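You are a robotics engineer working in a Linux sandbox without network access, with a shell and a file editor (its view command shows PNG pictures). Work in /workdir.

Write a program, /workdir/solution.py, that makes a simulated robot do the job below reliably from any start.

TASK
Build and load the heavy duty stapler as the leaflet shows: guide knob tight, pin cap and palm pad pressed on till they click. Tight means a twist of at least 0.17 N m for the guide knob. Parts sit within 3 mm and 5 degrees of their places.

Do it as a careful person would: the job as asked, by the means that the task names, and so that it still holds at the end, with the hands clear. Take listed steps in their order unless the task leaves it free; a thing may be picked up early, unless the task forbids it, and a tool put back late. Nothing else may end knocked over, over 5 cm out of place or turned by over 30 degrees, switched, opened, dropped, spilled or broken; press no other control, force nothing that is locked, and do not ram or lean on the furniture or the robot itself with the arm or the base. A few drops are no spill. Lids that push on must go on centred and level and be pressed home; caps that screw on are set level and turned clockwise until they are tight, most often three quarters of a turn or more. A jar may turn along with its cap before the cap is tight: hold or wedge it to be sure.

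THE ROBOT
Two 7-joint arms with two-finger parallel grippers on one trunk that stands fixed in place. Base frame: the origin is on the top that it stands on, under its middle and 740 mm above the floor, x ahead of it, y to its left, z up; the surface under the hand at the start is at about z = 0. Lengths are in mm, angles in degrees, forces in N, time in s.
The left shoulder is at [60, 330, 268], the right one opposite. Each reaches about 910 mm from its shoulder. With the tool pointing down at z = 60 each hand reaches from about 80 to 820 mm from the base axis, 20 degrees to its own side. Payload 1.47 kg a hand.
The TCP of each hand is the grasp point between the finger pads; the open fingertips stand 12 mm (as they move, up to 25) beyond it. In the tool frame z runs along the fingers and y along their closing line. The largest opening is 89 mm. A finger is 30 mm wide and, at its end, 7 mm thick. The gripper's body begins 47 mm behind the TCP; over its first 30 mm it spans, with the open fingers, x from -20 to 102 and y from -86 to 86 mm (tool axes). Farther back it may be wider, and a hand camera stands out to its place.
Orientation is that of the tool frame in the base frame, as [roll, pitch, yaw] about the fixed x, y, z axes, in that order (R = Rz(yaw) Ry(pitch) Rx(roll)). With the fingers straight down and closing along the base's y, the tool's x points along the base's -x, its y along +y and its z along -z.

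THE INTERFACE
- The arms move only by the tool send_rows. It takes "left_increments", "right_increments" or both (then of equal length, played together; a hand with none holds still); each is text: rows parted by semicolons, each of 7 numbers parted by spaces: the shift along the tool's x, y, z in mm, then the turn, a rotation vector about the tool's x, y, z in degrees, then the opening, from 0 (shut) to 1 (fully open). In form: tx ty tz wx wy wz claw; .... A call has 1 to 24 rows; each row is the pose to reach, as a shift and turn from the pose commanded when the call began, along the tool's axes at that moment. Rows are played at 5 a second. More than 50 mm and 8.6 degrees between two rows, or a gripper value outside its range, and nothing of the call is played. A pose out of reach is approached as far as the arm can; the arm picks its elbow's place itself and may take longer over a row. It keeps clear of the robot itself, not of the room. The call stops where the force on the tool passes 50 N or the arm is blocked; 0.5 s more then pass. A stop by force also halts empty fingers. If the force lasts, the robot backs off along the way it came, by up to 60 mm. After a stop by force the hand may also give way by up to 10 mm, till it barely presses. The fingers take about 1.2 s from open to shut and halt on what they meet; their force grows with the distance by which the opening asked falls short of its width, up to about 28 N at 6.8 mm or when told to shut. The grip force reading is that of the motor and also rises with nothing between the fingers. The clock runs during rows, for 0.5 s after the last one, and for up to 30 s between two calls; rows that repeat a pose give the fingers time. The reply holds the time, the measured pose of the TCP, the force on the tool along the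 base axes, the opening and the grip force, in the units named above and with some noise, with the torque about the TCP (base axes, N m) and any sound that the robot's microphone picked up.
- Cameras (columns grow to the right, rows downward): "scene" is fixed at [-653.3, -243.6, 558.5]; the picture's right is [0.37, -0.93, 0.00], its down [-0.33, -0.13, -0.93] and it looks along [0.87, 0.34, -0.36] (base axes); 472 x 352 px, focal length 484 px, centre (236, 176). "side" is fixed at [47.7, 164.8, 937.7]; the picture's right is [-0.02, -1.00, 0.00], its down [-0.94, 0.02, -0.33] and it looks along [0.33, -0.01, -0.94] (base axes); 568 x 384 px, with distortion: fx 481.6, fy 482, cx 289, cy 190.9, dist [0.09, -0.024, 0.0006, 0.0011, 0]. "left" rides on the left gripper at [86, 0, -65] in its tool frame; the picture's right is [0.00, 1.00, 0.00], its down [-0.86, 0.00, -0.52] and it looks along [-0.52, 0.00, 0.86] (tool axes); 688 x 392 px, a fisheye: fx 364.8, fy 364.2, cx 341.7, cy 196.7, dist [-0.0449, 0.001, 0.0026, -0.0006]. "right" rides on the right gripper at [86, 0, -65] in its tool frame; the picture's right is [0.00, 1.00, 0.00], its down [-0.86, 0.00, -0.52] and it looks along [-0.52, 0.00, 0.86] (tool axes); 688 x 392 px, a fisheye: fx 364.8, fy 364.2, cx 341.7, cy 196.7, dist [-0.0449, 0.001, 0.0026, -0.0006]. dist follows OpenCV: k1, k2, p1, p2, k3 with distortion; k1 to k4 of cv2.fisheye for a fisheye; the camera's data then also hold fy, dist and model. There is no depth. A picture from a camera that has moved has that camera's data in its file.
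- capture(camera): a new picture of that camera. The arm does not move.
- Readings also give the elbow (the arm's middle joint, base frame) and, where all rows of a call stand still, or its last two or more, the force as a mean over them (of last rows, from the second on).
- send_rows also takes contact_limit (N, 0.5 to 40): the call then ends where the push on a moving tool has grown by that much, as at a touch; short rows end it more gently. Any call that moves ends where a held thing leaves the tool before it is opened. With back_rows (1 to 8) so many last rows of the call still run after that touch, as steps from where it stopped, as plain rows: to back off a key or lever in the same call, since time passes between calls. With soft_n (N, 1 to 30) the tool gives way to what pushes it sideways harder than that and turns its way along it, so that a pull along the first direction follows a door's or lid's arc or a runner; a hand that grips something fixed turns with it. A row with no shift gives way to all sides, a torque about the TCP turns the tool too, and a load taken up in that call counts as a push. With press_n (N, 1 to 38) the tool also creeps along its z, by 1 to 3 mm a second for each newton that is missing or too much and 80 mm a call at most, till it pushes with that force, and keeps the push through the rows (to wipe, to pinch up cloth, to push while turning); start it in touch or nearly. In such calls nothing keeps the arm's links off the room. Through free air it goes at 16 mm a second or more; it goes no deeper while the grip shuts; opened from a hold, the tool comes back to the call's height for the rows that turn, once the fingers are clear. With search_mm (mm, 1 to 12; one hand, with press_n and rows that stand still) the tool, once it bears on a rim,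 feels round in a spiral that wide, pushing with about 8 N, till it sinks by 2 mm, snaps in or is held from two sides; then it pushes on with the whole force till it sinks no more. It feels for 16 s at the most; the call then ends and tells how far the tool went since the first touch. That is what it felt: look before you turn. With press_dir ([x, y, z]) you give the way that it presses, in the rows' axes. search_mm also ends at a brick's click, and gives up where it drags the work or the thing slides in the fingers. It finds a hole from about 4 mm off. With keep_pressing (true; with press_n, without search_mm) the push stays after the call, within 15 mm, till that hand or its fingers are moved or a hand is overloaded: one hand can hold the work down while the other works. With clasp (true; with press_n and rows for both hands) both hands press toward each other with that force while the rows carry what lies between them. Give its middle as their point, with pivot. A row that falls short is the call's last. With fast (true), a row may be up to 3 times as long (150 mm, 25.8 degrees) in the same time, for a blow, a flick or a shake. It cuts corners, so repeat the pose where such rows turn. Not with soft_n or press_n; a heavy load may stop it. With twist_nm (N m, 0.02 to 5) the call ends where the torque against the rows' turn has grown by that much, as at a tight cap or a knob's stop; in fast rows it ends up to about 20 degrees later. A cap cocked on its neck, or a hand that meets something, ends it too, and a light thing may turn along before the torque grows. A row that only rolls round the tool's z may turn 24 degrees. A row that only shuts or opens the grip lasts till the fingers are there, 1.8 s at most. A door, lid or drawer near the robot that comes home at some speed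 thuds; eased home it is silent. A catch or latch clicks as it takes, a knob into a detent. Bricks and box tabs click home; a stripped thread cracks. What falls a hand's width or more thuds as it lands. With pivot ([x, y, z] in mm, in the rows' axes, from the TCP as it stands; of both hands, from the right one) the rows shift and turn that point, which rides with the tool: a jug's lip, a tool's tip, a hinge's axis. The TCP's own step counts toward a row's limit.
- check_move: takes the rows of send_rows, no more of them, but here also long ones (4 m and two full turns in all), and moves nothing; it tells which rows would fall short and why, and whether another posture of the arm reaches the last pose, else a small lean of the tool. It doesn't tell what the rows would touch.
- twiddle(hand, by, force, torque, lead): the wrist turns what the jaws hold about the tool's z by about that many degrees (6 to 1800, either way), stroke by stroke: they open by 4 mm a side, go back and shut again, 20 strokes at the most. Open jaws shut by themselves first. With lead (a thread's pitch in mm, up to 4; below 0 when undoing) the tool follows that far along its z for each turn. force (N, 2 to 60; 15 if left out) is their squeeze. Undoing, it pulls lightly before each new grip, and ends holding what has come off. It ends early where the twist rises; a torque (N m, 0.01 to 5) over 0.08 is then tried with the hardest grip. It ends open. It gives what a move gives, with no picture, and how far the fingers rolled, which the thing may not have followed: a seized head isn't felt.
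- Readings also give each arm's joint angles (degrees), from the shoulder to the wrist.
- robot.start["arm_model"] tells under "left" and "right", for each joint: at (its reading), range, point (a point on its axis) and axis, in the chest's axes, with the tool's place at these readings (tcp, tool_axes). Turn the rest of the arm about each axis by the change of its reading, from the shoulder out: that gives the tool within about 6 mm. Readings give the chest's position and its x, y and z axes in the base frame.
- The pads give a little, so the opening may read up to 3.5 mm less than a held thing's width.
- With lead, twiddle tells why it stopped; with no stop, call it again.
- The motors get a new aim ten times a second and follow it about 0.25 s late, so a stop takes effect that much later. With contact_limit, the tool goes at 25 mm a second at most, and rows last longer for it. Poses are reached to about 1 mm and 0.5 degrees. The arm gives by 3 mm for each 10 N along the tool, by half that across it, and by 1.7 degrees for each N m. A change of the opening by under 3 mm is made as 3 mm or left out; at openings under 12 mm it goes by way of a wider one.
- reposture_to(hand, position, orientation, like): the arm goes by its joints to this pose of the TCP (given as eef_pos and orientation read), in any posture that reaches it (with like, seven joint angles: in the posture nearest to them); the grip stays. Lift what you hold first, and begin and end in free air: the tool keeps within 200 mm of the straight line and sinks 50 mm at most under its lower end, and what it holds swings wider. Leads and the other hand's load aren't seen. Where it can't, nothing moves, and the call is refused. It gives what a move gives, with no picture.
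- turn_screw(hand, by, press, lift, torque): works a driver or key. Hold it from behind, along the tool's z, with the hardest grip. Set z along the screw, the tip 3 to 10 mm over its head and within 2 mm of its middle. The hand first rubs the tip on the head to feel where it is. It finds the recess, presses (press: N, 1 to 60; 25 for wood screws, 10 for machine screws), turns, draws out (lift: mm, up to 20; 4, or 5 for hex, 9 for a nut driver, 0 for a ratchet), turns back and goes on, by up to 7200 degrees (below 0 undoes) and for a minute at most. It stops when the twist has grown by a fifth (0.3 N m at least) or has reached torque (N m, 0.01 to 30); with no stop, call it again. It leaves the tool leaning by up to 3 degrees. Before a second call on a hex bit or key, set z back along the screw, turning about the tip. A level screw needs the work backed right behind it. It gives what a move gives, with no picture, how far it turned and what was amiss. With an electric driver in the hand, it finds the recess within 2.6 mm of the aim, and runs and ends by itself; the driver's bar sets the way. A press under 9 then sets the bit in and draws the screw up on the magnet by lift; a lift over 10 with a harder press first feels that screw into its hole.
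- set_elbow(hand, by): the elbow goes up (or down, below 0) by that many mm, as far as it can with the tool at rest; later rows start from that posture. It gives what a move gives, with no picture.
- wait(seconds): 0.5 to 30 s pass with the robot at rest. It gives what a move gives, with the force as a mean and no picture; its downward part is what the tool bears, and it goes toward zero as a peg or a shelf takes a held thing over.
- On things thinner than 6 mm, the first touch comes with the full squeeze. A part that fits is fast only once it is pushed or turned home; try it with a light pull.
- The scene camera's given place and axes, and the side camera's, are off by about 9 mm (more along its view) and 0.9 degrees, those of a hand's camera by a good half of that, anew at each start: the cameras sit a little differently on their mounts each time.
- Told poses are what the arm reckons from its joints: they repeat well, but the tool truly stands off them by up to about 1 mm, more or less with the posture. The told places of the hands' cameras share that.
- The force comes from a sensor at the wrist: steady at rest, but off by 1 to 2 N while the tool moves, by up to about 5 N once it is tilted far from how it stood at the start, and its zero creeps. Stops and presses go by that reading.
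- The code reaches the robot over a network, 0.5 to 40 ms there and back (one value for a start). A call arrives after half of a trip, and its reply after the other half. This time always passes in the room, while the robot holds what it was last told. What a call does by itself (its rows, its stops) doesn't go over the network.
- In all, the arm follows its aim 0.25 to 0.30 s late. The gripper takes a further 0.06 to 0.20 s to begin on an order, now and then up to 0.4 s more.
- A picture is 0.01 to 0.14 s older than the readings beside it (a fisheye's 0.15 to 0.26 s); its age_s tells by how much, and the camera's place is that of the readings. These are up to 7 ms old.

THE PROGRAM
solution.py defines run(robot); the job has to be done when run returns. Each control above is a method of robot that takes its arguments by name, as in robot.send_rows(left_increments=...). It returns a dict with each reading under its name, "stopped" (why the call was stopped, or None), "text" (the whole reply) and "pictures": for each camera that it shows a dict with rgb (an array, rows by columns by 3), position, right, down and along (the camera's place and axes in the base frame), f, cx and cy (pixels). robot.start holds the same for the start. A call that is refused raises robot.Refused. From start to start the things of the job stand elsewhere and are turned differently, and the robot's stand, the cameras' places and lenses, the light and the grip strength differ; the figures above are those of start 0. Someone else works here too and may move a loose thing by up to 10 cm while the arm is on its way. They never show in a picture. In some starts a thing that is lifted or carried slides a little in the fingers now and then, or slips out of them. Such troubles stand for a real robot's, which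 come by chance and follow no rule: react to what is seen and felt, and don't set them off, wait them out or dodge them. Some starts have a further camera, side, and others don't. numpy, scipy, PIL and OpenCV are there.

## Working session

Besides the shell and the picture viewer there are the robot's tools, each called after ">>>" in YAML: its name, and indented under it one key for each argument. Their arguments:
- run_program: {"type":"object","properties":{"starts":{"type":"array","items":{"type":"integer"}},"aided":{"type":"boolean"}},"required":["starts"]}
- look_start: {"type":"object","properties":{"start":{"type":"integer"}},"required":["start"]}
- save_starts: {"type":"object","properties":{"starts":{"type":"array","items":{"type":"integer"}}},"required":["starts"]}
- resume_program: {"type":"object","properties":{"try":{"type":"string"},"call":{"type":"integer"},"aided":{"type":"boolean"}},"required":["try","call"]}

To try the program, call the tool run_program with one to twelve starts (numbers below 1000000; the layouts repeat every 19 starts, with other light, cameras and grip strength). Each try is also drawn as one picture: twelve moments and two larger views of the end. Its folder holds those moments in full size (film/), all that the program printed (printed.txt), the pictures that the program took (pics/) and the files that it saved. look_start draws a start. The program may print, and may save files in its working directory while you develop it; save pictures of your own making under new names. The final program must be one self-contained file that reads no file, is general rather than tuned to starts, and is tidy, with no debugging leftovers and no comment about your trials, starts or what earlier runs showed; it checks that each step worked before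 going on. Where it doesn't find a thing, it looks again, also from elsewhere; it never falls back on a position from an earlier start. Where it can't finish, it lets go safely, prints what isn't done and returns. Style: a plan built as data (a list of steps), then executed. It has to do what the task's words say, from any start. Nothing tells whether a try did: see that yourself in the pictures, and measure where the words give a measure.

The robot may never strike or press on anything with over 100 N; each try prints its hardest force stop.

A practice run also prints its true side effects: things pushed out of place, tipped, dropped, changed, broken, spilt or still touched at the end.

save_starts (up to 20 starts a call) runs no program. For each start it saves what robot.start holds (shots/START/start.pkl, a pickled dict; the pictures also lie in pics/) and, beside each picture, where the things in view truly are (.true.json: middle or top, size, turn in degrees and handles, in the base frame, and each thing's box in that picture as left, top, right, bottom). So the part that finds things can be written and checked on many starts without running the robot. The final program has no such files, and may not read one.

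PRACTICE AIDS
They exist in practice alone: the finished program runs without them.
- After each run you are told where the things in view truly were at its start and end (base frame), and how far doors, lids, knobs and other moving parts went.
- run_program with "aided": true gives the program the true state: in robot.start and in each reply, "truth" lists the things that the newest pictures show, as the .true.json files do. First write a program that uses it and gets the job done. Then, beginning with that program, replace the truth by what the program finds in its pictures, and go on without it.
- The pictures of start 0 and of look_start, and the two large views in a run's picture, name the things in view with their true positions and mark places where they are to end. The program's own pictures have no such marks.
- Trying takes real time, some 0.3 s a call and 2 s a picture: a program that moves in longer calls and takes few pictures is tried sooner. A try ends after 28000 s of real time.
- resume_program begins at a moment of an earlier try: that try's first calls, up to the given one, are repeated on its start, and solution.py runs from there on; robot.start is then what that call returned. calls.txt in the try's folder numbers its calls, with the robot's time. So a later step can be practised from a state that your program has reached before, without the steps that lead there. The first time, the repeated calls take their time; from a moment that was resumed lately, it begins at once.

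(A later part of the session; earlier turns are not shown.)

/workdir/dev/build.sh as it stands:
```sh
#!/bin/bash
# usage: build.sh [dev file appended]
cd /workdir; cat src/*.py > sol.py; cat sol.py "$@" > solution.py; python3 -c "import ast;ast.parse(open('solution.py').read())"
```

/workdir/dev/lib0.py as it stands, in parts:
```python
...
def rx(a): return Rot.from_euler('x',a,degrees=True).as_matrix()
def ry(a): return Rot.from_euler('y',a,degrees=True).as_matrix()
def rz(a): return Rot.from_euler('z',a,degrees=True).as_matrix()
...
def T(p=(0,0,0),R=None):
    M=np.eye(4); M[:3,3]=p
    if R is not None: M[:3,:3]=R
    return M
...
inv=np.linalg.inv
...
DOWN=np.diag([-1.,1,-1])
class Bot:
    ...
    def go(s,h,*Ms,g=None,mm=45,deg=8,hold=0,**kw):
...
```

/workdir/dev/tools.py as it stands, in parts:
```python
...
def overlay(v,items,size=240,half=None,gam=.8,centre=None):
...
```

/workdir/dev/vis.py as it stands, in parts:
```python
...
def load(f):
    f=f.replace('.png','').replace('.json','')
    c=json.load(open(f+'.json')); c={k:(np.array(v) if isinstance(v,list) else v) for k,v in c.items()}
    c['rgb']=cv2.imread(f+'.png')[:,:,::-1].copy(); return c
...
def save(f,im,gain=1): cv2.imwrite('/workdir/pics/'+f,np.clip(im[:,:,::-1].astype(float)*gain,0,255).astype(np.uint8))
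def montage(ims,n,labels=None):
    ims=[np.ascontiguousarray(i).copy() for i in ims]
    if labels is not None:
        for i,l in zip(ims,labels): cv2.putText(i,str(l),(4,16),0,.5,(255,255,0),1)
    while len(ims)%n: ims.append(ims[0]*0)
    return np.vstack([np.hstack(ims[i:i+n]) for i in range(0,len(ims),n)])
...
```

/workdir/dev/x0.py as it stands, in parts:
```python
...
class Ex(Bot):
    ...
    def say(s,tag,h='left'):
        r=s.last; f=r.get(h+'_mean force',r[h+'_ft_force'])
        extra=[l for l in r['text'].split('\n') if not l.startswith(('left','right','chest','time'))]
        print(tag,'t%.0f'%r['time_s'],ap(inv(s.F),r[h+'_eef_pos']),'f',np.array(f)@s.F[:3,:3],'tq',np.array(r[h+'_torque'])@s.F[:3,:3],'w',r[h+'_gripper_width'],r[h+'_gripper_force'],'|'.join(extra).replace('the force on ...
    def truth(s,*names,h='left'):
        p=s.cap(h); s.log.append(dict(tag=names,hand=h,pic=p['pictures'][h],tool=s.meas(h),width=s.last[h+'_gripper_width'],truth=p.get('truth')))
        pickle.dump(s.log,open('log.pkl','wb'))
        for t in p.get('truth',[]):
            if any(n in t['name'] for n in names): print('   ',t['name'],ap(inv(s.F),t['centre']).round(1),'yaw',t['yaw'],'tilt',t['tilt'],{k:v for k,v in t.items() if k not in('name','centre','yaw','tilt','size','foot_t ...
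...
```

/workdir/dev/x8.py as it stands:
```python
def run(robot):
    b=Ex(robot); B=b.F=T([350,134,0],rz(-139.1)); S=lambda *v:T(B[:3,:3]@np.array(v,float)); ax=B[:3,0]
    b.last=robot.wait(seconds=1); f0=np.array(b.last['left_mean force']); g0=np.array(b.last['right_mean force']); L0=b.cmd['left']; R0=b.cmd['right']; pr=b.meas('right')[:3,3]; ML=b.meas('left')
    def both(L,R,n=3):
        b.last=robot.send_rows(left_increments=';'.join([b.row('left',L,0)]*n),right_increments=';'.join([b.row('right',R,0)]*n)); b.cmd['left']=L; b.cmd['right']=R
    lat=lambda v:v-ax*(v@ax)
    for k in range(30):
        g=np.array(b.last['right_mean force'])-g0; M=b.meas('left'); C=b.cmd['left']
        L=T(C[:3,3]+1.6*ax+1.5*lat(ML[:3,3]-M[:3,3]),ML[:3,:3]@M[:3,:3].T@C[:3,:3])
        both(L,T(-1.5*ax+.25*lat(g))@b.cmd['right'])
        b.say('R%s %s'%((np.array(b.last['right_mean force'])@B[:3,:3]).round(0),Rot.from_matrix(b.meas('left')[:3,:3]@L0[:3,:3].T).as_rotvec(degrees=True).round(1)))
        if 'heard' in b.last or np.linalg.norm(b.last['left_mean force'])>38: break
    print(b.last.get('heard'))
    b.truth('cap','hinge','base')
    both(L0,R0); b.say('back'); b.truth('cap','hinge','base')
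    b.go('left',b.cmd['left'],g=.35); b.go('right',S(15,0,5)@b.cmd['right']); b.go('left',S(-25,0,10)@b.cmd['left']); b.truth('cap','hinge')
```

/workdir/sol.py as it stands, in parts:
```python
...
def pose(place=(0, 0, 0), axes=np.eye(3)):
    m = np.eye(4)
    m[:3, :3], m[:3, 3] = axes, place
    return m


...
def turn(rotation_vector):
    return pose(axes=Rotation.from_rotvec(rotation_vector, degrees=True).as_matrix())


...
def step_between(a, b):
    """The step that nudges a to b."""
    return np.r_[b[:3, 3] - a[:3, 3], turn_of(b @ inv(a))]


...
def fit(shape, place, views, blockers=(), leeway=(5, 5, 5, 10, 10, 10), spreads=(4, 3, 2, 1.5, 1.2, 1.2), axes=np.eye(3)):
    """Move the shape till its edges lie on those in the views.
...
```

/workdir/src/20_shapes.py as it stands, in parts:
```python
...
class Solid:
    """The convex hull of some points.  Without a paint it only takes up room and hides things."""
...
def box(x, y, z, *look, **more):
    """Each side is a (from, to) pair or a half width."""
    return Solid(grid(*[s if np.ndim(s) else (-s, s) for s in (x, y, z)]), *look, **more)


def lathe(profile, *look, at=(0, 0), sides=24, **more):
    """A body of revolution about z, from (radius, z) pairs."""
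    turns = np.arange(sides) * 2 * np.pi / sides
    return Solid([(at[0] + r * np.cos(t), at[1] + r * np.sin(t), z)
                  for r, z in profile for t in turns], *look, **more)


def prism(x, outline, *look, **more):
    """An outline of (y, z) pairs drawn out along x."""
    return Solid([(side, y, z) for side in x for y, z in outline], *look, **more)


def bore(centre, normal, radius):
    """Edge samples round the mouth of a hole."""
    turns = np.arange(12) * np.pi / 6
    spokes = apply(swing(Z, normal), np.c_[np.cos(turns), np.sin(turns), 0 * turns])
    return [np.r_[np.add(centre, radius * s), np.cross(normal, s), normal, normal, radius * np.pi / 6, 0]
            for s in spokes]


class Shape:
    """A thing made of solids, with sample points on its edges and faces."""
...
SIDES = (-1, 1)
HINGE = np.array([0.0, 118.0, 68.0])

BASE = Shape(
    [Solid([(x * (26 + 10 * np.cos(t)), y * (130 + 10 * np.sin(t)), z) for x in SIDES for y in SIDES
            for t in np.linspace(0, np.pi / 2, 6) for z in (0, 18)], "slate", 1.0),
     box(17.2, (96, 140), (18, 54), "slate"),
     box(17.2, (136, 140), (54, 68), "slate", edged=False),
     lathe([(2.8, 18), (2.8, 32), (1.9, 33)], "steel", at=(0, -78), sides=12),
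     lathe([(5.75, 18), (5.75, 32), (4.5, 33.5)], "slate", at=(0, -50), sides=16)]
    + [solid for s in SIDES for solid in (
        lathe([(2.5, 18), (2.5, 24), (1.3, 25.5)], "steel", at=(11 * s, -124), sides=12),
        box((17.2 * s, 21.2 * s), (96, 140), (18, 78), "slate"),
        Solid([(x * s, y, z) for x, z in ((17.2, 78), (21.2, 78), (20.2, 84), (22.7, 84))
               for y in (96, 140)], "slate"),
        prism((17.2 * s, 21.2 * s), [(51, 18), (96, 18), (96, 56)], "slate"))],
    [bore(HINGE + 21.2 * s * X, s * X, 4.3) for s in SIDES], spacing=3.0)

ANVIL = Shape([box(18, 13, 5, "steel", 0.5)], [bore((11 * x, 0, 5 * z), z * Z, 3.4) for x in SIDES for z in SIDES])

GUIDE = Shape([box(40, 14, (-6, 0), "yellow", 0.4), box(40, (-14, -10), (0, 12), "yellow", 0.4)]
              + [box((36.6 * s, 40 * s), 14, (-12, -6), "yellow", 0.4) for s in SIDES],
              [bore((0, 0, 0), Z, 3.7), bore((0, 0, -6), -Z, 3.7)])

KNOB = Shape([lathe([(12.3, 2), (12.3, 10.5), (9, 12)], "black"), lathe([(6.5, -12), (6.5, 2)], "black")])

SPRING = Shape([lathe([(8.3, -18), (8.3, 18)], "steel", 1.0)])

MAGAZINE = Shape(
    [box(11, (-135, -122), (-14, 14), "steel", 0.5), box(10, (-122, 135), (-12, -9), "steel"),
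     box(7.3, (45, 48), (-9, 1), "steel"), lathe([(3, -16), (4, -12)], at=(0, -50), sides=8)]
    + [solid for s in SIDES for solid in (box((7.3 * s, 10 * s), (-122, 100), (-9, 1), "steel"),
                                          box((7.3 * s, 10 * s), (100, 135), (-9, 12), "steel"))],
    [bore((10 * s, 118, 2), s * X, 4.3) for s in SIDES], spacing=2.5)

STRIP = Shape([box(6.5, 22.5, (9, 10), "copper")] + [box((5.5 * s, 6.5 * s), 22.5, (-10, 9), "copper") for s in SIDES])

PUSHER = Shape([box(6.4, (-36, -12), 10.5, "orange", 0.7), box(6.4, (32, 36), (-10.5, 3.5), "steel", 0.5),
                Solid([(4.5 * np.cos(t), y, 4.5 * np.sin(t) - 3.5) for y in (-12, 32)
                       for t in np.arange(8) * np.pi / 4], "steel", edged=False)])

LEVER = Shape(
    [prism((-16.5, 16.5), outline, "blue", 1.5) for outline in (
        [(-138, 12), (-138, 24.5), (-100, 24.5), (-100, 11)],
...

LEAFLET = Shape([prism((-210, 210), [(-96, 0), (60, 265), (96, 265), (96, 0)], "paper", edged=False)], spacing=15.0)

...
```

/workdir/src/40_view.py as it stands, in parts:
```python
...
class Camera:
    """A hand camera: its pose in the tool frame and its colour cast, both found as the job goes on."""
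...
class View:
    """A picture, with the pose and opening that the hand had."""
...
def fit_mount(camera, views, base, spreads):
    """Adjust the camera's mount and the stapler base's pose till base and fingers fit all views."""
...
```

>>> resume_program:
  try: "016_start5"
  call: 176
  aided: true

```text
start 5: the program ran to its end; ended at 467 s after 27 calls; force stops 0; side effects: none; picture: runs/021_start5/film.png
truly, at the start (base frame, mm): stapler base middle [349.0, 133.0, 42.0], turned -140.0 degrees; anvil middle [457.0, 515.0, 5.0], turned -110.0 degrees; paper guide middle [557.0, 270.0, 23.0], turned -135.0 degrees; return spring middle [530.0, 318.0, 26.0], turned -67.0 degrees; staple magazine middle [243.0, 51.0, 30.0], turned -135.0 degrees; copper staple strip middle [503.0, 383.0, 18.0], turned 124.0 degrees; copper staple strip middle [482.0, 320.0, 18.0], turned -135.0 degrees; sprung pusher middle [445.0, 283.0, 19.0], turned -135.0 degrees; stapler lever middle [196.0, 9.0, 48.0], turned -135.0 degrees; hinge pin middle [383.0, 333.0, 24.0], turned -45.0 degrees; guide knob middle [467.0, 180.0, 20.0], turned -135.0 degrees; pin cap middle [424.0, 222.0, 16.0], turned -135.0 degrees; palm pad middle [377.0, 243.0, 16.0], turned 109.0 degrees; stapler leaflet middle [507.0, -84.0, 133.0], turned -132.0 degrees; small parts board middle [460.0, 297.0, 13.0], turned -135.0 degrees; long parts board middle [223.0, 32.0, 13.0], turned -135.0 degrees
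truly, at the end (base frame, mm): stapler base middle [351.0, 134.0, 42.0], turned -138.0 degrees; anvil middle [269.0, 227.0, 23.0], turned -139.0 degrees; paper guide middle [299.0, 193.0, 23.0], turned -140.0 degrees; return spring middle [317.0, 173.0, 36.0], turned -70.0 degrees; staple magazine middle [352.0, 134.0, 64.0], turned -138.0 degrees; copper staple strip middle [317.0, 174.0, 67.0], turned 41.0 degrees; copper staple strip middle [287.0, 208.0, 67.0], turned -139.0 degrees; sprung pusher middle [356.0, 130.0, 67.0], turned -139.0 degrees; stapler lever middle [350.0, 137.0, 89.0], turned -138.0 degrees; hinge pin middle [428.0, 44.0, 68.0], turned -49.0 degrees; guide knob middle [299.0, 193.0, 36.0], turned 91.0 degrees; pin cap middle [454.0, 68.0, 67.0], turned -49.0 degrees; palm pad middle [377.0, 243.0, 16.0], turned 109.0 degrees; stapler leaflet middle [507.0, -84.0, 133.0], turned -132.0 degrees; long parts board middle [223.0, 32.0, 13.0], turned -135.0 degrees; small parts board middle [460.0, 297.0, 13.0], turned -135.0 degrees
 0.77] tq [-0.06  0.14 -0.05] w 19.5 27.6 
R[10. -0.  0.] [ 0.2 -0.4  0.4] t446 [-54.39 117.89  80.6 ] f [-9.9   0.5   0.62] tq [-0.08  0.2  -0.06] w 19.5 28.1 
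R[12. -1.  1.] [ 0.  -0.1 -0.1] t448 [-54.43 118.46  79.3 ] f [-11.9    0.3    1.46] tq [-0.1   0.16 -0.08] w 19.5 28.3 
R[15. -1.  1.] [-0. -0.  0.] t449 [-54.35 118.39  79.7 ] f [-12.89   0.35   0.05] tq [-0.1   0.25 -0.08] w 19.5 28.1 
R[18. -0.  2.] [ 0.  -0.1  0.3] t450 [-54.14 118.34  80.  ] f [-15.74   0.11   0.64] tq [-0.12  0.23 -0.12] w 19.5 27.4 
R[19.  0.  1.] [ 0.1 -0.2  0.5] t451 [-54.17 117.84  79.9 ] f [-17.15   0.84   0.53] tq [-0.1   0.25 -0.06] w 19.5 28.3 
R[23. -1.  1.] [-0.1 -0.1 -0.1] t452 [-54.09 118.7   79.9 ] f [-19.17  -0.25   0.34] tq [-0.1   0.26 -0.08] w 19.5 28.0 
R[25. -1.  2.] [ 0.4 -0.2  0.1] t453 [-53.94 118.56  80.2 ] f [-21.09   0.29   0.86] tq [-0.06  0.25 -0.04] w 19.5 27.5 
R[28. -0.  2.] [-0.   0.3  0.3] t454 [-53.99 118.21  79.5 ] f [-22.65   0.64   0.65] tq [-0.09  0.25 -0.03] w 19.5 27.7 
R[30. -0.  1.] [ 0.2 -0.2  0. ] t455 [-53.12 117.99  80.  ] f [-23.38   1.03   0.28] tq [-0.14  0.34 -0.07] w 19.5 28.1 
R[33. -1.  1.] [-0.1  0.1 -0.1] t457 [-52.86 118.29  79.6 ] f [-24.99   0.27   0.73] tq [-0.12  0.29 -0.07] w 19.5 28.3 
R[35. -1.  1.] [-0.1 -0.1  0.3] t458 [-52.77 118.08  79.6 ] f [-26.54   0.43   0.64] tq [-0.13  0.31 -0.08] w 19.5 28.0 
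R[37. -0.  1.] [ 0.1 -0.3  0.1] t459 [-52.78 118.22  79.7 ] f [-28.95  -0.51   0.49] tq [-0.14  0.29  0.04] w 19.5 27.6 
R[41. -0.  3.] [ 0.1 -0.2  0.2] t460 [-52.71 118.16  79.6 ] f [-31.17  -2.23   0.23] tq [-0.06  0.33  0.  ] w 19.5 27.8 
R[43. -1.  2.] [ 0.1 -0.2  0.2] t461 [-52.78 118.22  79.6 ] f [-32.46  -1.84  -0.28] tq [-0.07  0.34  0.05] w 19.5 27.8 
R[43.  0.  0.] [0.1 0.1 0.5] t462 [-54.6  117.81  79.6 ] f [-36.32  -1.7   -3.04] tq [-0.08  0.49  0.14] w 19.5 28.4 
R[46.  0.  2.] [ 0.3 -0.3  0. ] t463 [-54.54 118.02  79.7 ] f [-38.09  -2.46  -2.14] tq [-0.22  0.56  0.23] w 19.5 28.1 
None
    stapler base [-1.4 -0.1 42. ] yaw -138.0 tilt 0 {}
    hinge pin [ -0.7 118.3  68. ] yaw -50.0 tilt 90 {}
    pin cap [-36.2 118.6  68. ] yaw -50.0 tilt 90 {}
back t465 [-54.32 117.97  79.8 ] f [-3.53  1.07 -0.01] tq [-0.06  0.02  0.02] w 19.5 28.0 
    stapler base [-0.8  0.7 42. ] yaw -138.0 tilt 0 {}
    hinge pin [ -0.  119.1  68. ] yaw -51.0 tilt 90 {}
    pin cap [-35.4 118.   68. ] yaw -50.0 tilt 90 {}
    hinge pin [ -0.  119.1  68. ] yaw -49.0 tilt 90 {}
    pin cap [-35.4 118.   67. ] yaw -49.0 tilt 90 {}
```

```bash
cd /workdir && head -4 runs/021_start5/printed.txt | cut -c1-150; sed -n '192,205p' runs/021_start5/calls.txt | tr '\n' ';'
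cat > dev/x10.py <<'EOF'
def run(robot):
    b=Ex(robot); B=b.F=T([350,134,0],rz(-139.1)); S=lambda *v:T(B[:3,:3]@np.array(v,float)); ax=B[:3,0]
    b.truth('cap','hinge'); b.truth('cap',h='right')
    for k in range(4):
        b.go('left',S(-1.5,0,0)@b.cmd['left'],hold=2); b.say('pull')
    b.truth('cap','hinge')
    b.go('left',S(-15,0,0)@b.cmd['left'],hold=2,contact_limit=4); b.say('pull'); b.truth('cap','hinge')
EOF
cat dev/lib0.py dev/x0.py dev/x10.py > solution.py
```

```text
R[ 2. -1. -1.] [ 0.1 -0.1 -0. ] t443 [-53.48 118.03  79.8 ] f [-2.48  0.41  0.19] tq [-0.08  0.07 -0.04] w 19.5 27.8 
R[6. 0. 0.] [ 0.1 -0.3  0.2] t444 [-53.78 118.29  80.4 ] f [-5.64  0.23  0.6 ] tq [-0.08  0.16 -0.07] w 19.5 28.1 
R[ 7. -0. -0.] [-0.1  0.2 -0. ] t445 [-54.29 118.47  79.2 ] f [-7.61  0.28  0.77] tq [-0.06  0.14 -0.05] w 19.5 27.6 
R[10. -0.  0.] [ 0.2 -0.4  0.4] t446 [-54.39 117.89  80.6 ] f [-9.9   0.5   0.62] tq [-0.08  0.2  -0.06] w 19.5 28.1 
192 458.9 s send_rows;193 460.0 s send_rows;194 461.1 s send_rows;195 462.3 s send_rows;196 463.4 s send_rows;197 463.4 s capture;198 464.6 s send_rows;199 464.6 s capture;200 465.7 s send_rows;201 466.4 s send_rows;202 467.3 s send_rows;203 467.4 s capture;
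```

>>> resume_program:
  try: "016_start5"
  call: 176
  aided: true

```text
start 5: the program ran to its end; ended at 446 s after 9 calls; force stops 0; side effects: hd pin cap is still touched; picture: runs/022_start5/film.png
truly, at the start (base frame, mm): stapler base middle [349.0, 133.0, 42.0], turned -140.0 degrees; anvil middle [457.0, 515.0, 5.0], turned -110.0 degrees; paper guide middle [557.0, 270.0, 23.0], turned -135.0 degrees; return spring middle [530.0, 318.0, 26.0], turned -67.0 degrees; staple magazine middle [243.0, 51.0, 30.0], turned -135.0 degrees; copper staple strip middle [503.0, 383.0, 18.0], turned 124.0 degrees; copper staple strip middle [482.0, 320.0, 18.0], turned -135.0 degrees; sprung pusher middle [445.0, 283.0, 19.0], turned -135.0 degrees; stapler lever middle [196.0, 9.0, 48.0], turned -135.0 degrees; hinge pin middle [383.0, 333.0, 24.0], turned -45.0 degrees; guide knob middle [467.0, 180.0, 20.0], turned -135.0 degrees; pin cap middle [424.0, 222.0, 16.0], turned -135.0 degrees; palm pad middle [377.0, 243.0, 16.0], turned 109.0 degrees; stapler leaflet middle [507.0, -84.0, 133.0], turned -132.0 degrees; small parts board middle [460.0, 297.0, 13.0], turned -135.0 degrees; long parts board middle [223.0, 32.0, 13.0], turned -135.0 degrees
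truly, at the end (base frame, mm): stapler base middle [350.0, 134.0, 42.0], turned -139.0 degrees; anvil middle [269.0, 227.0, 23.0], turned -139.0 degrees; paper guide middle [298.0, 193.0, 23.0], turned -140.0 degrees; return spring middle [317.0, 173.0, 36.0], turned -70.0 degrees; staple magazine middle [351.0, 134.0, 64.0], turned -139.0 degrees; copper staple strip middle [316.0, 174.0, 67.0], turned 41.0 degrees; copper staple strip middle [286.0, 208.0, 67.0], turned -139.0 degrees; sprung pusher middle [355.0, 129.0, 67.0], turned -139.0 degrees; stapler lever middle [350.0, 136.0, 89.0], turned -139.0 degrees; hinge pin middle [426.0, 43.0, 68.0], turned -51.0 degrees; guide knob middle [299.0, 193.0, 36.0], turned 91.0 degrees; pin cap middle [469.0, 80.0, 68.0], turned -49.0 degrees; palm pad middle [377.0, 243.0, 16.0], turned 109.0 degrees; stapler leaflet middle [507.0, -84.0, 133.0], turned -132.0 degrees; long parts board middle [223.0, 32.0, 13.0], turned -135.0 degrees; small parts board middle [460.0, 297.0, 13.0], turned -135.0 degrees
    hinge pin [  2.1 118.5  68. ] yaw -52.0 tilt 90 {}
    pin cap [-33.3 118.8  68. ] yaw -49.0 tilt 90 {}
    pin cap [-33.3 118.8  68. ] yaw -49.0 tilt 90 {}
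pull t442 [-55.23 117.69  79.5 ] f [0.01 0.61 0.38] tq [-0.1   0.08 -0.07] w 19.5 28.6 
pull t443 [-56.38 118.03  79.3 ] f [0.06 0.83 0.24] tq [-0.1   0.06 -0.07] w 19.5 27.7 
pull t444 [-58.45 118.24  79.4 ] f [-0.13  0.55  0.33] tq [-0.07  0.04 -0.03] w 19.5 28.2 
pull t445 [-59.26 118.54  79.3 ] f [-0.05  0.58  0.3 ] tq [-0.07  0.06 -0.04] w 19.5 27.8 
    hinge pin [  2.1 118.5  68. ] yaw -51.0 tilt 90 {}
    pin cap [-39.  118.4  68. ] yaw -49.0 tilt 90 {}
pull t446 [-74.9 118.2  79.3] f [-0.08  0.67  0.59] tq [-0.08  0.09 -0.05] w 19.5 27.8 
    hinge pin [  2.1 118.5  68. ] yaw -51.0 tilt 90 {}
    pin cap [-54.6 118.7  68. ] yaw -49.0 tilt 90 {}
```

```bash
cd /workdir && python3 -c "
import sys; sys.path.insert(0,'dev')
from vis import *
import pickle
L=pickle.load(open('runs/022_start5/log.pkl','rb'))
save('m.png',montage([cv2.resize(L[i]['pic']['rgb'][172:,194:494],None,fx=2,fy=2,interpolation=cv2.INTER_CUBIC) for i in (0,1,2,3)],2),1.5)"
cat > dev/x10.py <<'EOF'
def run(robot):
    b=Ex(robot); B=b.F=T([350,134,0],rz(-139.1)); S=lambda *v:T(B[:3,:3]@np.array(v,float)); ax=B[:3,0]
    C=b.cmd['left']; A=B@T([-34,118,68])
    for d in [(0,2,0),(0,0,2),(0,-2,0),(0,0,-2),(0,0,0)]:
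        b.go('left',S(*d)@C,hold=3); b.say(str(d))
    for n,R in [('x+',rx(8)),('x-',rx(-8)),('y+',ry(3)),('y-',ry(-3)),('z+',rz(3)),('z-',rz(-3)),('0',rz(0))]:
        b.go('left',A@T(R=R)@inv(A)@C,hold=3); b.say(n)
    b.truth('cap','hinge')
EOF
cat dev/lib0.py dev/x0.py dev/x10.py > solution.py
```

```text
(no output)
```

View /workdir/pics/m.png

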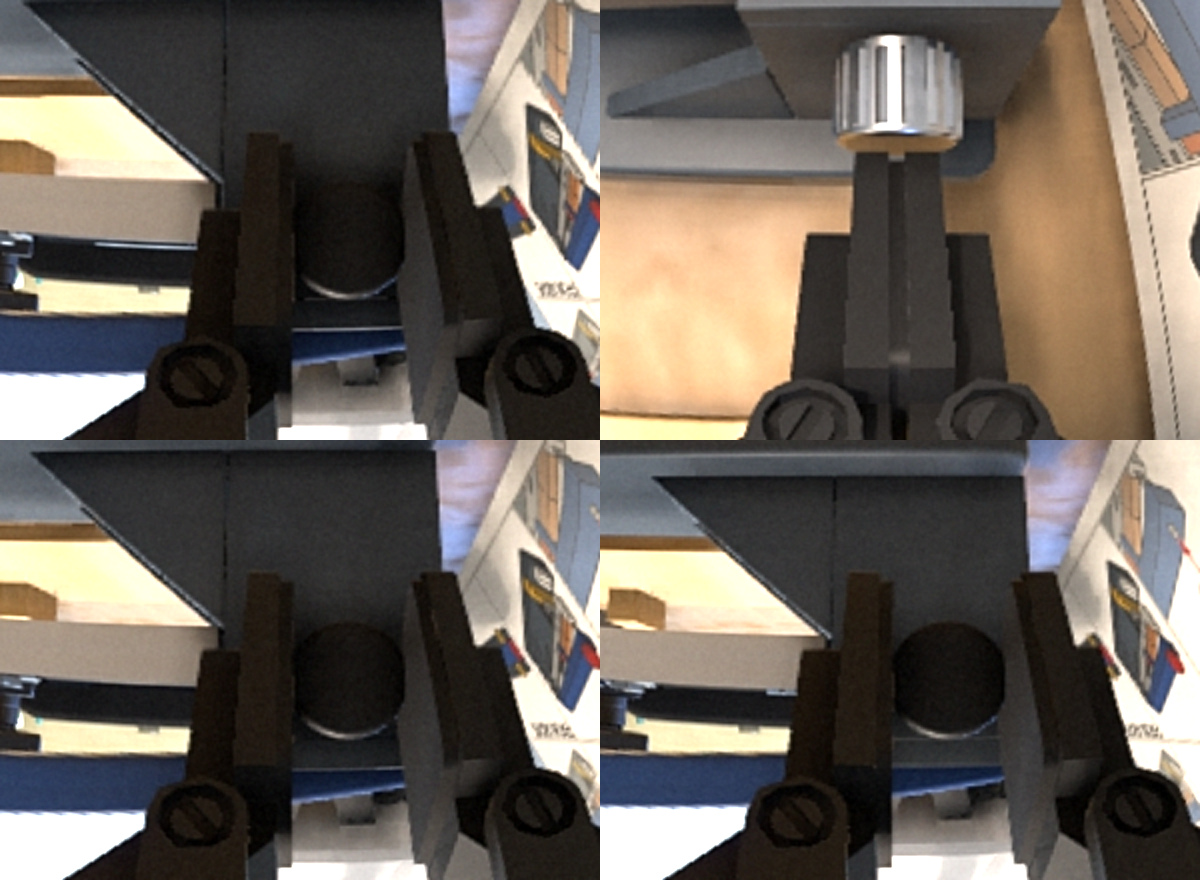

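>>> resume_program:
  try: "021_start5"
  call: 192
  aided: true

```text
start 5: the program ran to its end; ended at 475 s after 13 calls; force stops 0; side effects: hd base is still touched; hd pin is still touched; hd pin cap is still touched; picture: runs/023_start5/film.png
truly, at the start (base frame, mm): stapler base middle [349.0, 133.0, 42.0], turned -140.0 degrees; anvil middle [457.0, 515.0, 5.0], turned -110.0 degrees; paper guide middle [557.0, 270.0, 23.0], turned -135.0 degrees; return spring middle [530.0, 318.0, 26.0], turned -67.0 degrees; staple magazine middle [243.0, 51.0, 30.0], turned -135.0 degrees; copper staple strip middle [503.0, 383.0, 18.0], turned 124.0 degrees; copper staple strip middle [482.0, 320.0, 18.0], turned -135.0 degrees; sprung pusher middle [445.0, 283.0, 19.0], turned -135.0 degrees; stapler lever middle [196.0, 9.0, 48.0], turned -135.0 degrees; hinge pin middle [383.0, 333.0, 24.0], turned -45.0 degrees; guide knob middle [467.0, 180.0, 20.0], turned -135.0 degrees; pin cap middle [424.0, 222.0, 16.0], turned -135.0 degrees; palm pad middle [377.0, 243.0, 16.0], turned 109.0 degrees; stapler leaflet middle [507.0, -84.0, 133.0], turned -132.0 degrees; small parts board middle [460.0, 297.0, 13.0], turned -135.0 degrees; long parts board middle [223.0, 32.0, 13.0], turned -135.0 degrees
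truly, at the end (base frame, mm): stapler base middle [351.0, 134.0, 42.0], turned -139.0 degrees; anvil middle [269.0, 227.0, 23.0], turned -139.0 degrees; paper guide middle [298.0, 193.0, 23.0], turned -140.0 degrees; return spring middle [317.0, 173.0, 36.0], turned -70.0 degrees; staple magazine middle [351.0, 134.0, 64.0], turned -138.0 degrees; copper staple strip middle [317.0, 174.0, 67.0], turned 41.0 degrees; copper staple strip middle [287.0, 208.0, 67.0], turned -139.0 degrees; sprung pusher middle [356.0, 130.0, 67.0], turned -139.0 degrees; stapler lever middle [350.0, 136.0, 89.0], turned -138.0 degrees; hinge pin middle [428.0, 44.0, 68.0], turned -49.0 degrees; guide knob middle [299.0, 193.0, 36.0], turned 91.0 degrees; pin cap middle [454.0, 67.0, 68.0], turned -49.0 degrees; palm pad middle [377.0, 243.0, 16.0], turned 109.0 degrees; stapler leaflet middle [507.0, -84.0, 133.0], turned -132.0 degrees; long parts board middle [223.0, 32.0, 13.0], turned -135.0 degrees; small parts board middle [460.0, 297.0, 13.0], turned -135.0 degrees
(0, 2, 0) t460 [-52.93 118.35  79.6 ] f [-29.08  -5.47   2.19] tq [-0.12  0.24 -0.05] w 19.5 27.9 
(0, 0, 2) t462 [-52.92 118.21  79.8 ] f [-29.45   0.85  -4.27] tq [-0.13  0.39  0.11] w 19.5 27.8 
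(0, -2, 0) t463 [-52.97 117.85  79.7 ] f [-28.57   3.43  -1.78] tq [-0.07  0.36  0.16] w 19.5 27.8 
(0, 0, -2) t464 [-53.05 118.06  79.5 ] f [-27.89  -2.94   4.48] tq [-0.02  0.24  0.06] w 19.5 28.0 
(0, 0, 0) t466 [-53.05 118.06  79.6 ] f [-28.3   -1.52   0.6 ] tq [-0.02  0.36  0.11] w 19.5 28.6 
x+ t467 [-53.03 116.72  79.1 ] f [-28.94   0.59  -1.91] tq [-0.19  0.4  -0.04] w 19.5 27.8 
x- t468 [-53.18 119.75  80.8 ] f [-28.68  -2.64   3.53] tq [0.03 0.24 0.09] w 19.5 28.3 
y+ t470 [-52.73 118.44  80.8 ] f [-28.56  -1.08  -0.29] tq [-0.18  0.27  0.12] w 19.5 27.6 
y- t471 [-54.   118.35  78.1 ] f [-29.22   0.1   -1.41] tq [-0.14  0.51  0.04] w 19.5 27.7 
z+ t473 [-53.85 117.29  79.5 ] f [-30.35   1.16  -1.78] tq [-0.12  0.37 -0.44] w 19.5 28.2 
z- t474 [-54.14 119.4   79.4 ] f [-30.     0.08  -0.08] tq [-0.12  0.38  0.37] w 19.5 27.8 
0 t475 [-53.56 118.24  79.5 ] f [-29.83   0.17   0.17] tq [-0.1   0.38  0.13] w 19.5 27.4 
    hinge pin [ -0.  119.1  68. ] yaw -49.0 tilt 90 {}
    pin cap [-34.7 118.7  68. ] yaw -49.0 tilt 90 {}
```

```bash
cd /workdir && sed -i "s|    b.last=robot.wait(seconds=1); f0|    b.go('left',b.cmd['left'],g=.3); b.go('left',S(-4.5,0,-1)@b.cmd['left']); b.go('left',b.cmd['left'],g=0); b.truth('cap','hinge')\n    b.last=robot.wait(seconds=1); f0|" dev/x8.py; cat dev/lib0.py dev/x0.py dev/x8.py > solution.py
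```

```text
(no output)
```

>>> resume_program:
  try: "016_start5"
  call: 176
  aided: true

```text
start 5: the program ran to its end; ended at 465 s after 27 calls; force stops 0; side effects: none; picture: runs/024_start5/film.png
truly, at the start (base frame, mm): stapler base middle [349.0, 133.0, 42.0], turned -140.0 degrees; anvil middle [457.0, 515.0, 5.0], turned -110.0 degrees; paper guide middle [557.0, 270.0, 23.0], turned -135.0 degrees; return spring middle [530.0, 318.0, 26.0], turned -67.0 degrees; staple magazine middle [243.0, 51.0, 30.0], turned -135.0 degrees; copper staple strip middle [503.0, 383.0, 18.0], turned 124.0 degrees; copper staple strip middle [482.0, 320.0, 18.0], turned -135.0 degrees; sprung pusher middle [445.0, 283.0, 19.0], turned -135.0 degrees; stapler lever middle [196.0, 9.0, 48.0], turned -135.0 degrees; hinge pin middle [383.0, 333.0, 24.0], turned -45.0 degrees; guide knob middle [467.0, 180.0, 20.0], turned -135.0 degrees; pin cap middle [424.0, 222.0, 16.0], turned -135.0 degrees; palm pad middle [377.0, 243.0, 16.0], turned 109.0 degrees; stapler leaflet middle [507.0, -84.0, 133.0], turned -132.0 degrees; small parts board middle [460.0, 297.0, 13.0], turned -135.0 degrees; long parts board middle [223.0, 32.0, 13.0], turned -135.0 degrees
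truly, at the end (base frame, mm): stapler base middle [350.0, 134.0, 42.0], turned -139.0 degrees; anvil middle [269.0, 227.0, 23.0], turned -139.0 degrees; paper guide middle [298.0, 193.0, 23.0], turned -140.0 degrees; return spring middle [317.0, 173.0, 36.0], turned -70.0 degrees; staple magazine middle [351.0, 134.0, 64.0], turned -139.0 degrees; copper staple strip middle [316.0, 174.0, 67.0], turned 41.0 degrees; copper staple strip middle [287.0, 208.0, 67.0], turned -139.0 degrees; sprung pusher middle [355.0, 129.0, 67.0], turned -139.0 degrees; stapler lever middle [350.0, 136.0, 89.0], turned -139.0 degrees; hinge pin middle [427.0, 44.0, 68.0], turned -50.0 degrees; guide knob middle [299.0, 193.0, 36.0], turned 91.0 degrees; pin cap middle [453.0, 66.0, 68.0], turned -50.0 degrees; palm pad middle [377.0, 243.0, 16.0], turned 109.0 degrees; stapler leaflet middle [507.0, -84.0, 133.0], turned -132.0 degrees; long parts board middle [223.0, 32.0, 13.0], turned -135.0 degrees; small parts board middle [460.0, 297.0, 13.0], turned -135.0 degrees
    hinge pin [  2.1 118.5  68. ] yaw -50.0 tilt 90 {}
    pin cap [-33.3 118.8  67. ] yaw -49.0 tilt 90 {}
R[ 2. -1. -1.] [ 0.1 -0.2  0.1] t446 [-57.84 117.58  78.9 ] f [-2.3   1.05  0.61] tq [-0.13  0.11 -0.07] w 19.5 28.4 
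R[ 5. -0.  0.] [ 0.1 -0.3  0.3] t447 [-58.51 118.02  78.7 ] f [-4.99  0.2   1.39] tq [-0.1   0.05 -0.09] w 19.5 28.2 
R[ 7. -1. -1.] [ 0.1 -0.2  0.1] t448 [-58.79 118.    79.1 ] f [-6.98  0.71  0.36] tq [-0.06  0.13 -0.03] w 19.5 28.2 
R[10. -1.  1.] [-0.   0.1  0. ] t449 [-58.79 118.    78.9 ] f [-9.08  0.24  0.63] tq [-0.08  0.16 -0.05] w 19.5 28.2 
R[12. -1.  1.] [ 0.2 -0.4  0.2] t450 [-58.66 118.15  79.3 ] f [-11.18   0.04   1.27] tq [-0.09  0.17 -0.07] w 19.5 28.0 
R[14. -1.  1.] [-0.1 -0.2 -0.2] t451 [-58.62 118.51  78.5 ] f [-12.16   0.01   2.72] tq [-0.08  0.14 -0.03] w 19.5 28.3 
R[18. -0.  2.] [ 0.4 -0.1  0.3] t453 [-58.48 117.6   78.9 ] f [-14.79   1.15   1.02] tq [-0.11  0.2  -0.05] w 19.5 27.7 
R[20. -1.  1.] [-0.1 -0.4  0.2] t454 [-58.42 117.82  78.9 ] f [-16.24   0.43   0.88] tq [-0.12  0.23 -0.07] w 19.5 28.1 
R[22. -1.  1.] [ 0.3 -0.3  0.1] t455 [-58.43 117.96  78.8 ] f [-18.45   0.13   2.12] tq [-0.08  0.19 -0.04] w 19.5 27.4 
R[25.  0.  2.] [ 0.1 -0.   0.1] t456 [-58.42 117.82  78.7 ] f [-19.52   0.07   1.74] tq [-0.08  0.21 -0.04] w 19.5 27.9 
R[28. -0.  2.] [ 0.1 -0.1 -0.1] t457 [-58.54 118.45  78.6 ] f [-21.69  -0.07   1.48] tq [-0.08  0.28 -0.05] w 19.5 27.4 
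R[30. -0.  1.] [ 0.1 -0.1 -0. ] t458 [-58.57 117.81  78.6 ] f [-22.75   0.59   0.9 ] tq [-0.06  0.3  -0.01] w 19.5 28.2 
R[32.  0.  2.] [ 0.2 -0.2  0.1] t459 [-58.42 117.82  79.1 ] f [-25.14   0.49   0.6 ] tq [-0.05  0.39 -0.02] w 19.5 28.0 
R[36.  0.  2.] [ 0.3 -0.3  0.1] t460 [-58.44 118.1   79.1 ] f [-26.55  -0.54   0.6 ] tq [-0.05  0.39 -0.04] w 19.5 28.0 
R[37. -0.  1.] [ 0.1 -0.2  0.1] t462 [-57.71 117.73  78.9 ] f [-27.7   -1.04   2.15] tq [-0.12  0.3  -0.09] w 19.5 27.5 heard: snap
snap
    stapler base [ 0.  0. 42.] yaw -139.0 tilt 0 {}
    hinge pin [  0.7 118.4  68. ] yaw -49.0 tilt 90 {}
    pin cap [-32.6 118.2  68. ] yaw -49.0 tilt 90 {}
back t463 [-57.61 118.3   78.5 ] f [-0.04  0.29  1.28] tq [-0.09 -0.04 -0.07] w 19.5 27.9 
    stapler base [ 0.  0. 42.] yaw -139.0 tilt 0 {}
    hinge pin [  0.7 118.4  68. ] yaw -42.0 tilt 91 {}
    pin cap [-33.3 118.8  67. ] yaw -50.0 tilt 91 {}
    hinge pin [  0.7 118.4  68. ] yaw -50.0 tilt 90 {}
    pin cap [-33.3 118.8  68. ] yaw -50.0 tilt 90 {}
```

```bash
cd /workdir
python3 - <<'EOF'
import re
s=open('src/20_shapes.py').read()
a=s.index('BASE = Shape('); b=s.index('LEAFLET = ')
s=s[:a]+'''BASE = Shape(
    [Solid([(x * (26 + 10 * np.cos(t)), y * (130 + 10 * np.sin(t)), z) for x in SIDES for y in SIDES
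            for t in np.linspace(0, np.pi / 2, 6) for z in (1.5, 18)], "slate", 1.5),
     box(17.7, (96, 140), (18, 54), "slate", edged=False),
     lathe([(2.7, 18), (2.7, 32), (1.9, 33)], "steel", at=(0, -78), sides=12),
     lathe([(5.4, 18), (5.4, 32.5), (4.3, 34)], "slate", at=(0, -51), sides=16)]
    + [solid for s in SIDES for solid in (
        lathe([(2.5, 18), (2.5, 24), (1.3, 25.5)], "steel", at=(11 * s, -124), sides=12),
        box((17.7 * s, 23.2 * s), (96, 140), (18, 78), "slate"),
        Solid([(x * s, y, z) for x, z in ((17.7, 78), (23.2, 78), (20.3, 84), (23.2, 84))
               for y in (96, 140)], "slate"),
        prism((17.7 * s, 23.2 * s), [(50.5, 18), (96, 18), (96, 56)], "slate"))],
    [bore(HINGE + 23.2 * s * X, s * X, 4.3) for s in SIDES], spacing=3.0)

ANVIL = Shape([box(18, 13, 5, "steel", 0.5)], [bore((11 * x, 0, 5 * z), z * Z, 3.3) for x in SIDES for z in SIDES])

GUIDE = Shape([box(40, 14, (-5, 0), "yellow", 0.4), box(40, (-14, -10.5), (0, 12), "yellow", 0.4)]
              + [box((36.8 * s, 40 * s), 14, (-12, -5), "yellow", 0.4) for s in SIDES],
              [bore((0, 0, 0), Z, 3.6), bore((0, 0, -5), -Z, 3.6)])

KNOB = Shape([lathe([(12.7, 2), (12.7, 10), (10.8, 12)], "black"), lathe([(7.2, -12), (7.2, 2)], "black")])

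SPRING = Shape([lathe([(9, -18), (9, 18)], "steel", 1.0)])

MAGAZINE = Shape(
    [box(11, (-135, -121.5), (-12, 16), "steel", 0.5), box(11, (-121.5, 135), (-10, -7), "steel"),
     box(7.8, (44, 48), (-7, 3), "steel"), lathe([(3, -16), (5, -10)], at=(0, -51), sides=8)]
    + [solid for s in SIDES for solid in (box((7.8 * s, 11 * s), (-121.5, 100), (-7, 3), "steel"),
                                          box((7.8 * s, 11 * s), (100, 135), (-7, 14), "steel"))],
    [bore((11 * s, 118, 4), s * X, 4.3) for s in SIDES], spacing=2.5)

STRIP = Shape([box(6.5, 22.5, (9, 10), "copper")] + [box((5.5 * s, 6.5 * s), 22.5, (-10, 9), "copper") for s in SIDES])

PUSHER = Shape([box(6.5, (-36, -12), 10.5, "orange", 0.7), box(6.5, (32, 36), (-10.5, 1.5), "steel", 0.5),
                Solid([(4.5 * np.cos(t), y, 4.5 * np.sin(t) - 4) for y in (-12, 32)
                       for t in np.arange(8) * np.pi / 4], "steel", edged=False)])

LEVER = Shape(
    [prism((-16.5, 16.5), outline, "blue", 1.3) for outline in (
        [(-137.7, 11.3), (-137.7, 24.7), (-99, 24.7), (-99, 10)],
        [(-99, 10), (-99, 24.7), (-18, 16.7), (-18, 1.5)],
        [(-18, 1.5), (-18, 16.7), (137.7, -1), (137.7, -7.8), (102.5, -7.8)])]
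    + [lathe([(4, 24.7), (4, 30), (2.3, 32)], "steel", at=(0, -117), sides=12), box(6, (-124, -118), (-4, 12))]
    + [solid for s in SIDES for solid in (box((8 * s, 16.3 * s), (-33, -21), (-22, 4), "blue", 0.5),
                                          box((12.5 * s, 16.5 * s), (102.5, 137.7), (-31.3, -7.8), "blue", 0.5))],
    [bore((16.5 * s, 120.5, -21), s * X, 4.3) for s in SIDES], spacing=3.0)

PIN = Shape([lathe([(9.3, 21.6), (9.3, 34.5), (8.3, 35.5)], "steel"),
             lathe([(1.5, -35.5), (3.4, -32.2), (3.4, 21.6)], "steel", sides=16)])

CAP = Shape([lathe([(10, -8), (10, 6), (8.7, 8)], "black")], [bore((0, 0, -8), -Z, 4)])

PAD = Shape([lathe([(19, -8), (19, 2.5), (13, 6.6), (4, 8)], "red", sides=32)], [bore((0, 0, -8), -Z, 4.5)])

'''+s[b:]
open('src/20_shapes.py','w').write(s)
EOF
dev/build.sh
cat >> dev/tools.py <<'EOF'
SH={'stapler base':'BASE','anvil':'ANVIL','paper guide':'GUIDE','guide knob':'KNOB','return spring':'SPRING','staple magazine':'MAGAZINE','copper staple strip':'STRIP','sprung pusher':'PUSHER','stapler lever':'LEVER','hinge pin':'PIN','pin cap':'CAP','palm pad':'PAD','stapler leaflet':'LEAFLET','small parts board':'SMALL_BOARD','long parts board':'LONG_BOARD'}
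def tshape(t): return getattr(sol,SH[t['name']])
def tpose(t):
    P=pose(t['centre'])@turn(t['yaw']*Z)
    if SH[t['name']] in('BASE','LEAFLET','SMALL_BOARD','LONG_BOARD'): P[2,3]=0
    if t['name']=='hinge pin': P=P@turn(90*X)
    return P
def loadrun(d):
    L=[l for l in pickle.load(open(f'/workdir/runs/{d}/log.pkl','rb')) if l['hand']=='left']
    cam=Camera(L[0]['pic'],L[0]['tool']); V=[View(cam,l['pic']['rgb'],l['tool'],l['width']) for l in L]
    tr={}
    for l,v in zip(L,V):
        v.tag=l['tag']; v.truth=l['truth']
        if l['tag']=='survey':
            for t in l['truth']: tr[(t['name'],tuple(t['centre']))]=t
    return cam,V,list(tr.values())
EOF
cat > dev/c1.py <<'EOF'
from tools import *
for s in (1,2,7,8,10,12):
    cam,V,tr=loadrun(f'007_start{s}'); B0=tpose([t for t in tr if t['name']=='stapler base'][0]); M0=cam.mount.copy()
    t=time.time(); sol.FINGER_WEIGHT=0
    B=fit_mount(cam,V[:8],B0,(14,12,10,8,8,6,6,4,4,3,3,2,2,1.5,1.5,1.2,1.2,1.2))
    print(s,'base only',step_between(M0,cam.mount),step_between(B0,B),'%.1fs'%(time.time()-t))
    v=V[2]; F=fit(v.blockers[0][0],v.tool,[v],leeway=(3,3,3,.01,.01,.01),spreads=(5,4,3,2,1.5,1.2)); print('    fingers seen at',(inv(v.tool)@F)[:3,3])
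    sol.FINGER_WEIGHT=.3
    B=fit_mount(cam,V[:8],B,(4,3,3,2,2,1.5,1.5,1.2,1.2,1.2))
    print('   fingers ',step_between(M0,cam.mount),step_between(B0,B))
    sol.FINGER_WEIGHT=0
    B=fit_mount(cam,V,B,(3,2,2,1.5,1.5,1.2,1.2,1.2))
    print('   all views',step_between(M0,cam.mount),step_between(B0,B))
    F=fit(v.blockers[0][0],v.tool,[v],leeway=(3,3,3,.01,.01,.01),spreads=(5,4,3,2,1.5,1.2)); print('    fingers seen at',(inv(v.tool)@F)[:3,3])
    if s==2: save('m.png',montage([overlay(v,[(BASE,B),v.blockers[0]],size=340) for v in V[:8]],4))
EOF
cd dev && python3 c1.py
```

```text
1 base only [-1.34  2.48  8.33  0.04 -0.29  0.26] [ 0.83  0.06 -0.48  0.13 -0.02  0.35] 1.1s
    fingers seen at [ 1.04 -0.04 -2.01]
   fingers  [-2.06  2.41 10.25  0.03 -0.27  0.27] [ 0.9   0.19 -2.29  0.07 -0.05  0.33]
   all views [-0.98  1.91  9.33 -0.06 -0.4   0.26] [ 0.72  0.03 -0.9   0.03  0.17  0.32]
    fingers seen at [ 1.14 -0.41 -1.17]
2 base only [-0.61 -0.88  0.1  -0.34  0.55 -0.05] [-0.12 -0.83  0.51  0.03 -0.1  -0.7 ] 1.1s
    fingers seen at [ 0.25  0.   -1.64]
   fingers  [-0.75 -0.89  1.83 -0.34  0.49 -0.04] [-0.06 -0.75 -0.95  0.04 -0.07 -0.7 ]
   all views [ 0.04 -0.89  1.19 -0.33  0.39 -0.05] [-0.12 -0.73 -0.25  0.08 -0.04 -0.67]
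    fingers seen at [ 0.71 -0.01 -0.81]
7 base only [ 3.66 -3.05  7.13  0.27 -0.08 -0.51] [ 0.83 -0.27  0.54  0.13 -0.07  0.17] 1.0s
    fingers seen at [ 1.3   0.53 -2.68]
   fingers  [ 2.36 -3.74  9.72  0.17  0.   -0.53] [ 0.92 -0.07 -1.85  0.02 -0.12  0.15]
   all views [ 3.61 -3.42  8.25  0.22 -0.14 -0.49] [ 0.72 -0.17 -0.14  0.01 -0.01  0.15]
    fingers seen at [ 1.18  0.19 -1.66]
8 base only [-1.95  2.63  1.7  -0.26 -0.12 -0.19] [-0.06 -0.56 -0.8   0.04 -0.04  0.27] 1.1s
    fingers seen at [ 0.77 -0.1  -0.51]
   fingers  [-2.48  2.69  2.22 -0.25 -0.06 -0.17] [-0.06 -0.51 -1.44 -0.   -0.08  0.26]
   all views [-1.48  2.77  1.06 -0.28 -0.17 -0.09] [-0.24 -0.6  -0.21 -0.02  0.05  0.18]
    fingers seen at [ 1.14 -0.08 -1.19]
10 base only [ 0.6  -0.73 -1.03 -0.35  0.27 -0.06] [ 0.49 -0.49 -1.41  0.11 -0.11  0.47] 1.1s
    fingers seen at [0.24 0.2  0.02]
   fingers  [ 0.39 -0.97 -0.97 -0.38  0.3  -0.07] [ 0.49 -0.48 -1.49  0.08 -0.12  0.47]
   all views [ 1.42 -1.52 -0.57 -0.46  0.11 -0.11] [ 0.39 -0.57 -1.06  0.08  0.07  0.5 ]
    fingers seen at [ 0.87 -0.36  0.21]
12 base only [-0.96  2.07 -6.07  0.27 -0.4  -0.15] [ 0.23  0.1   0.45  0.08 -0.04  0.49] 1.0s
    fingers seen at [ 1.12  0.49 -2.15]
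   fingers  [-2.02  1.41 -3.91  0.19 -0.33 -0.19] [ 0.39  0.29 -1.56 -0.02 -0.08  0.5 ]
   all views [-1.03  1.56 -5.3   0.22 -0.42 -0.12] [ 0.14  0.29 -0.26  0.05 -0.    0.47]
    fingers seen at [ 1.   -0.   -1.47]
```

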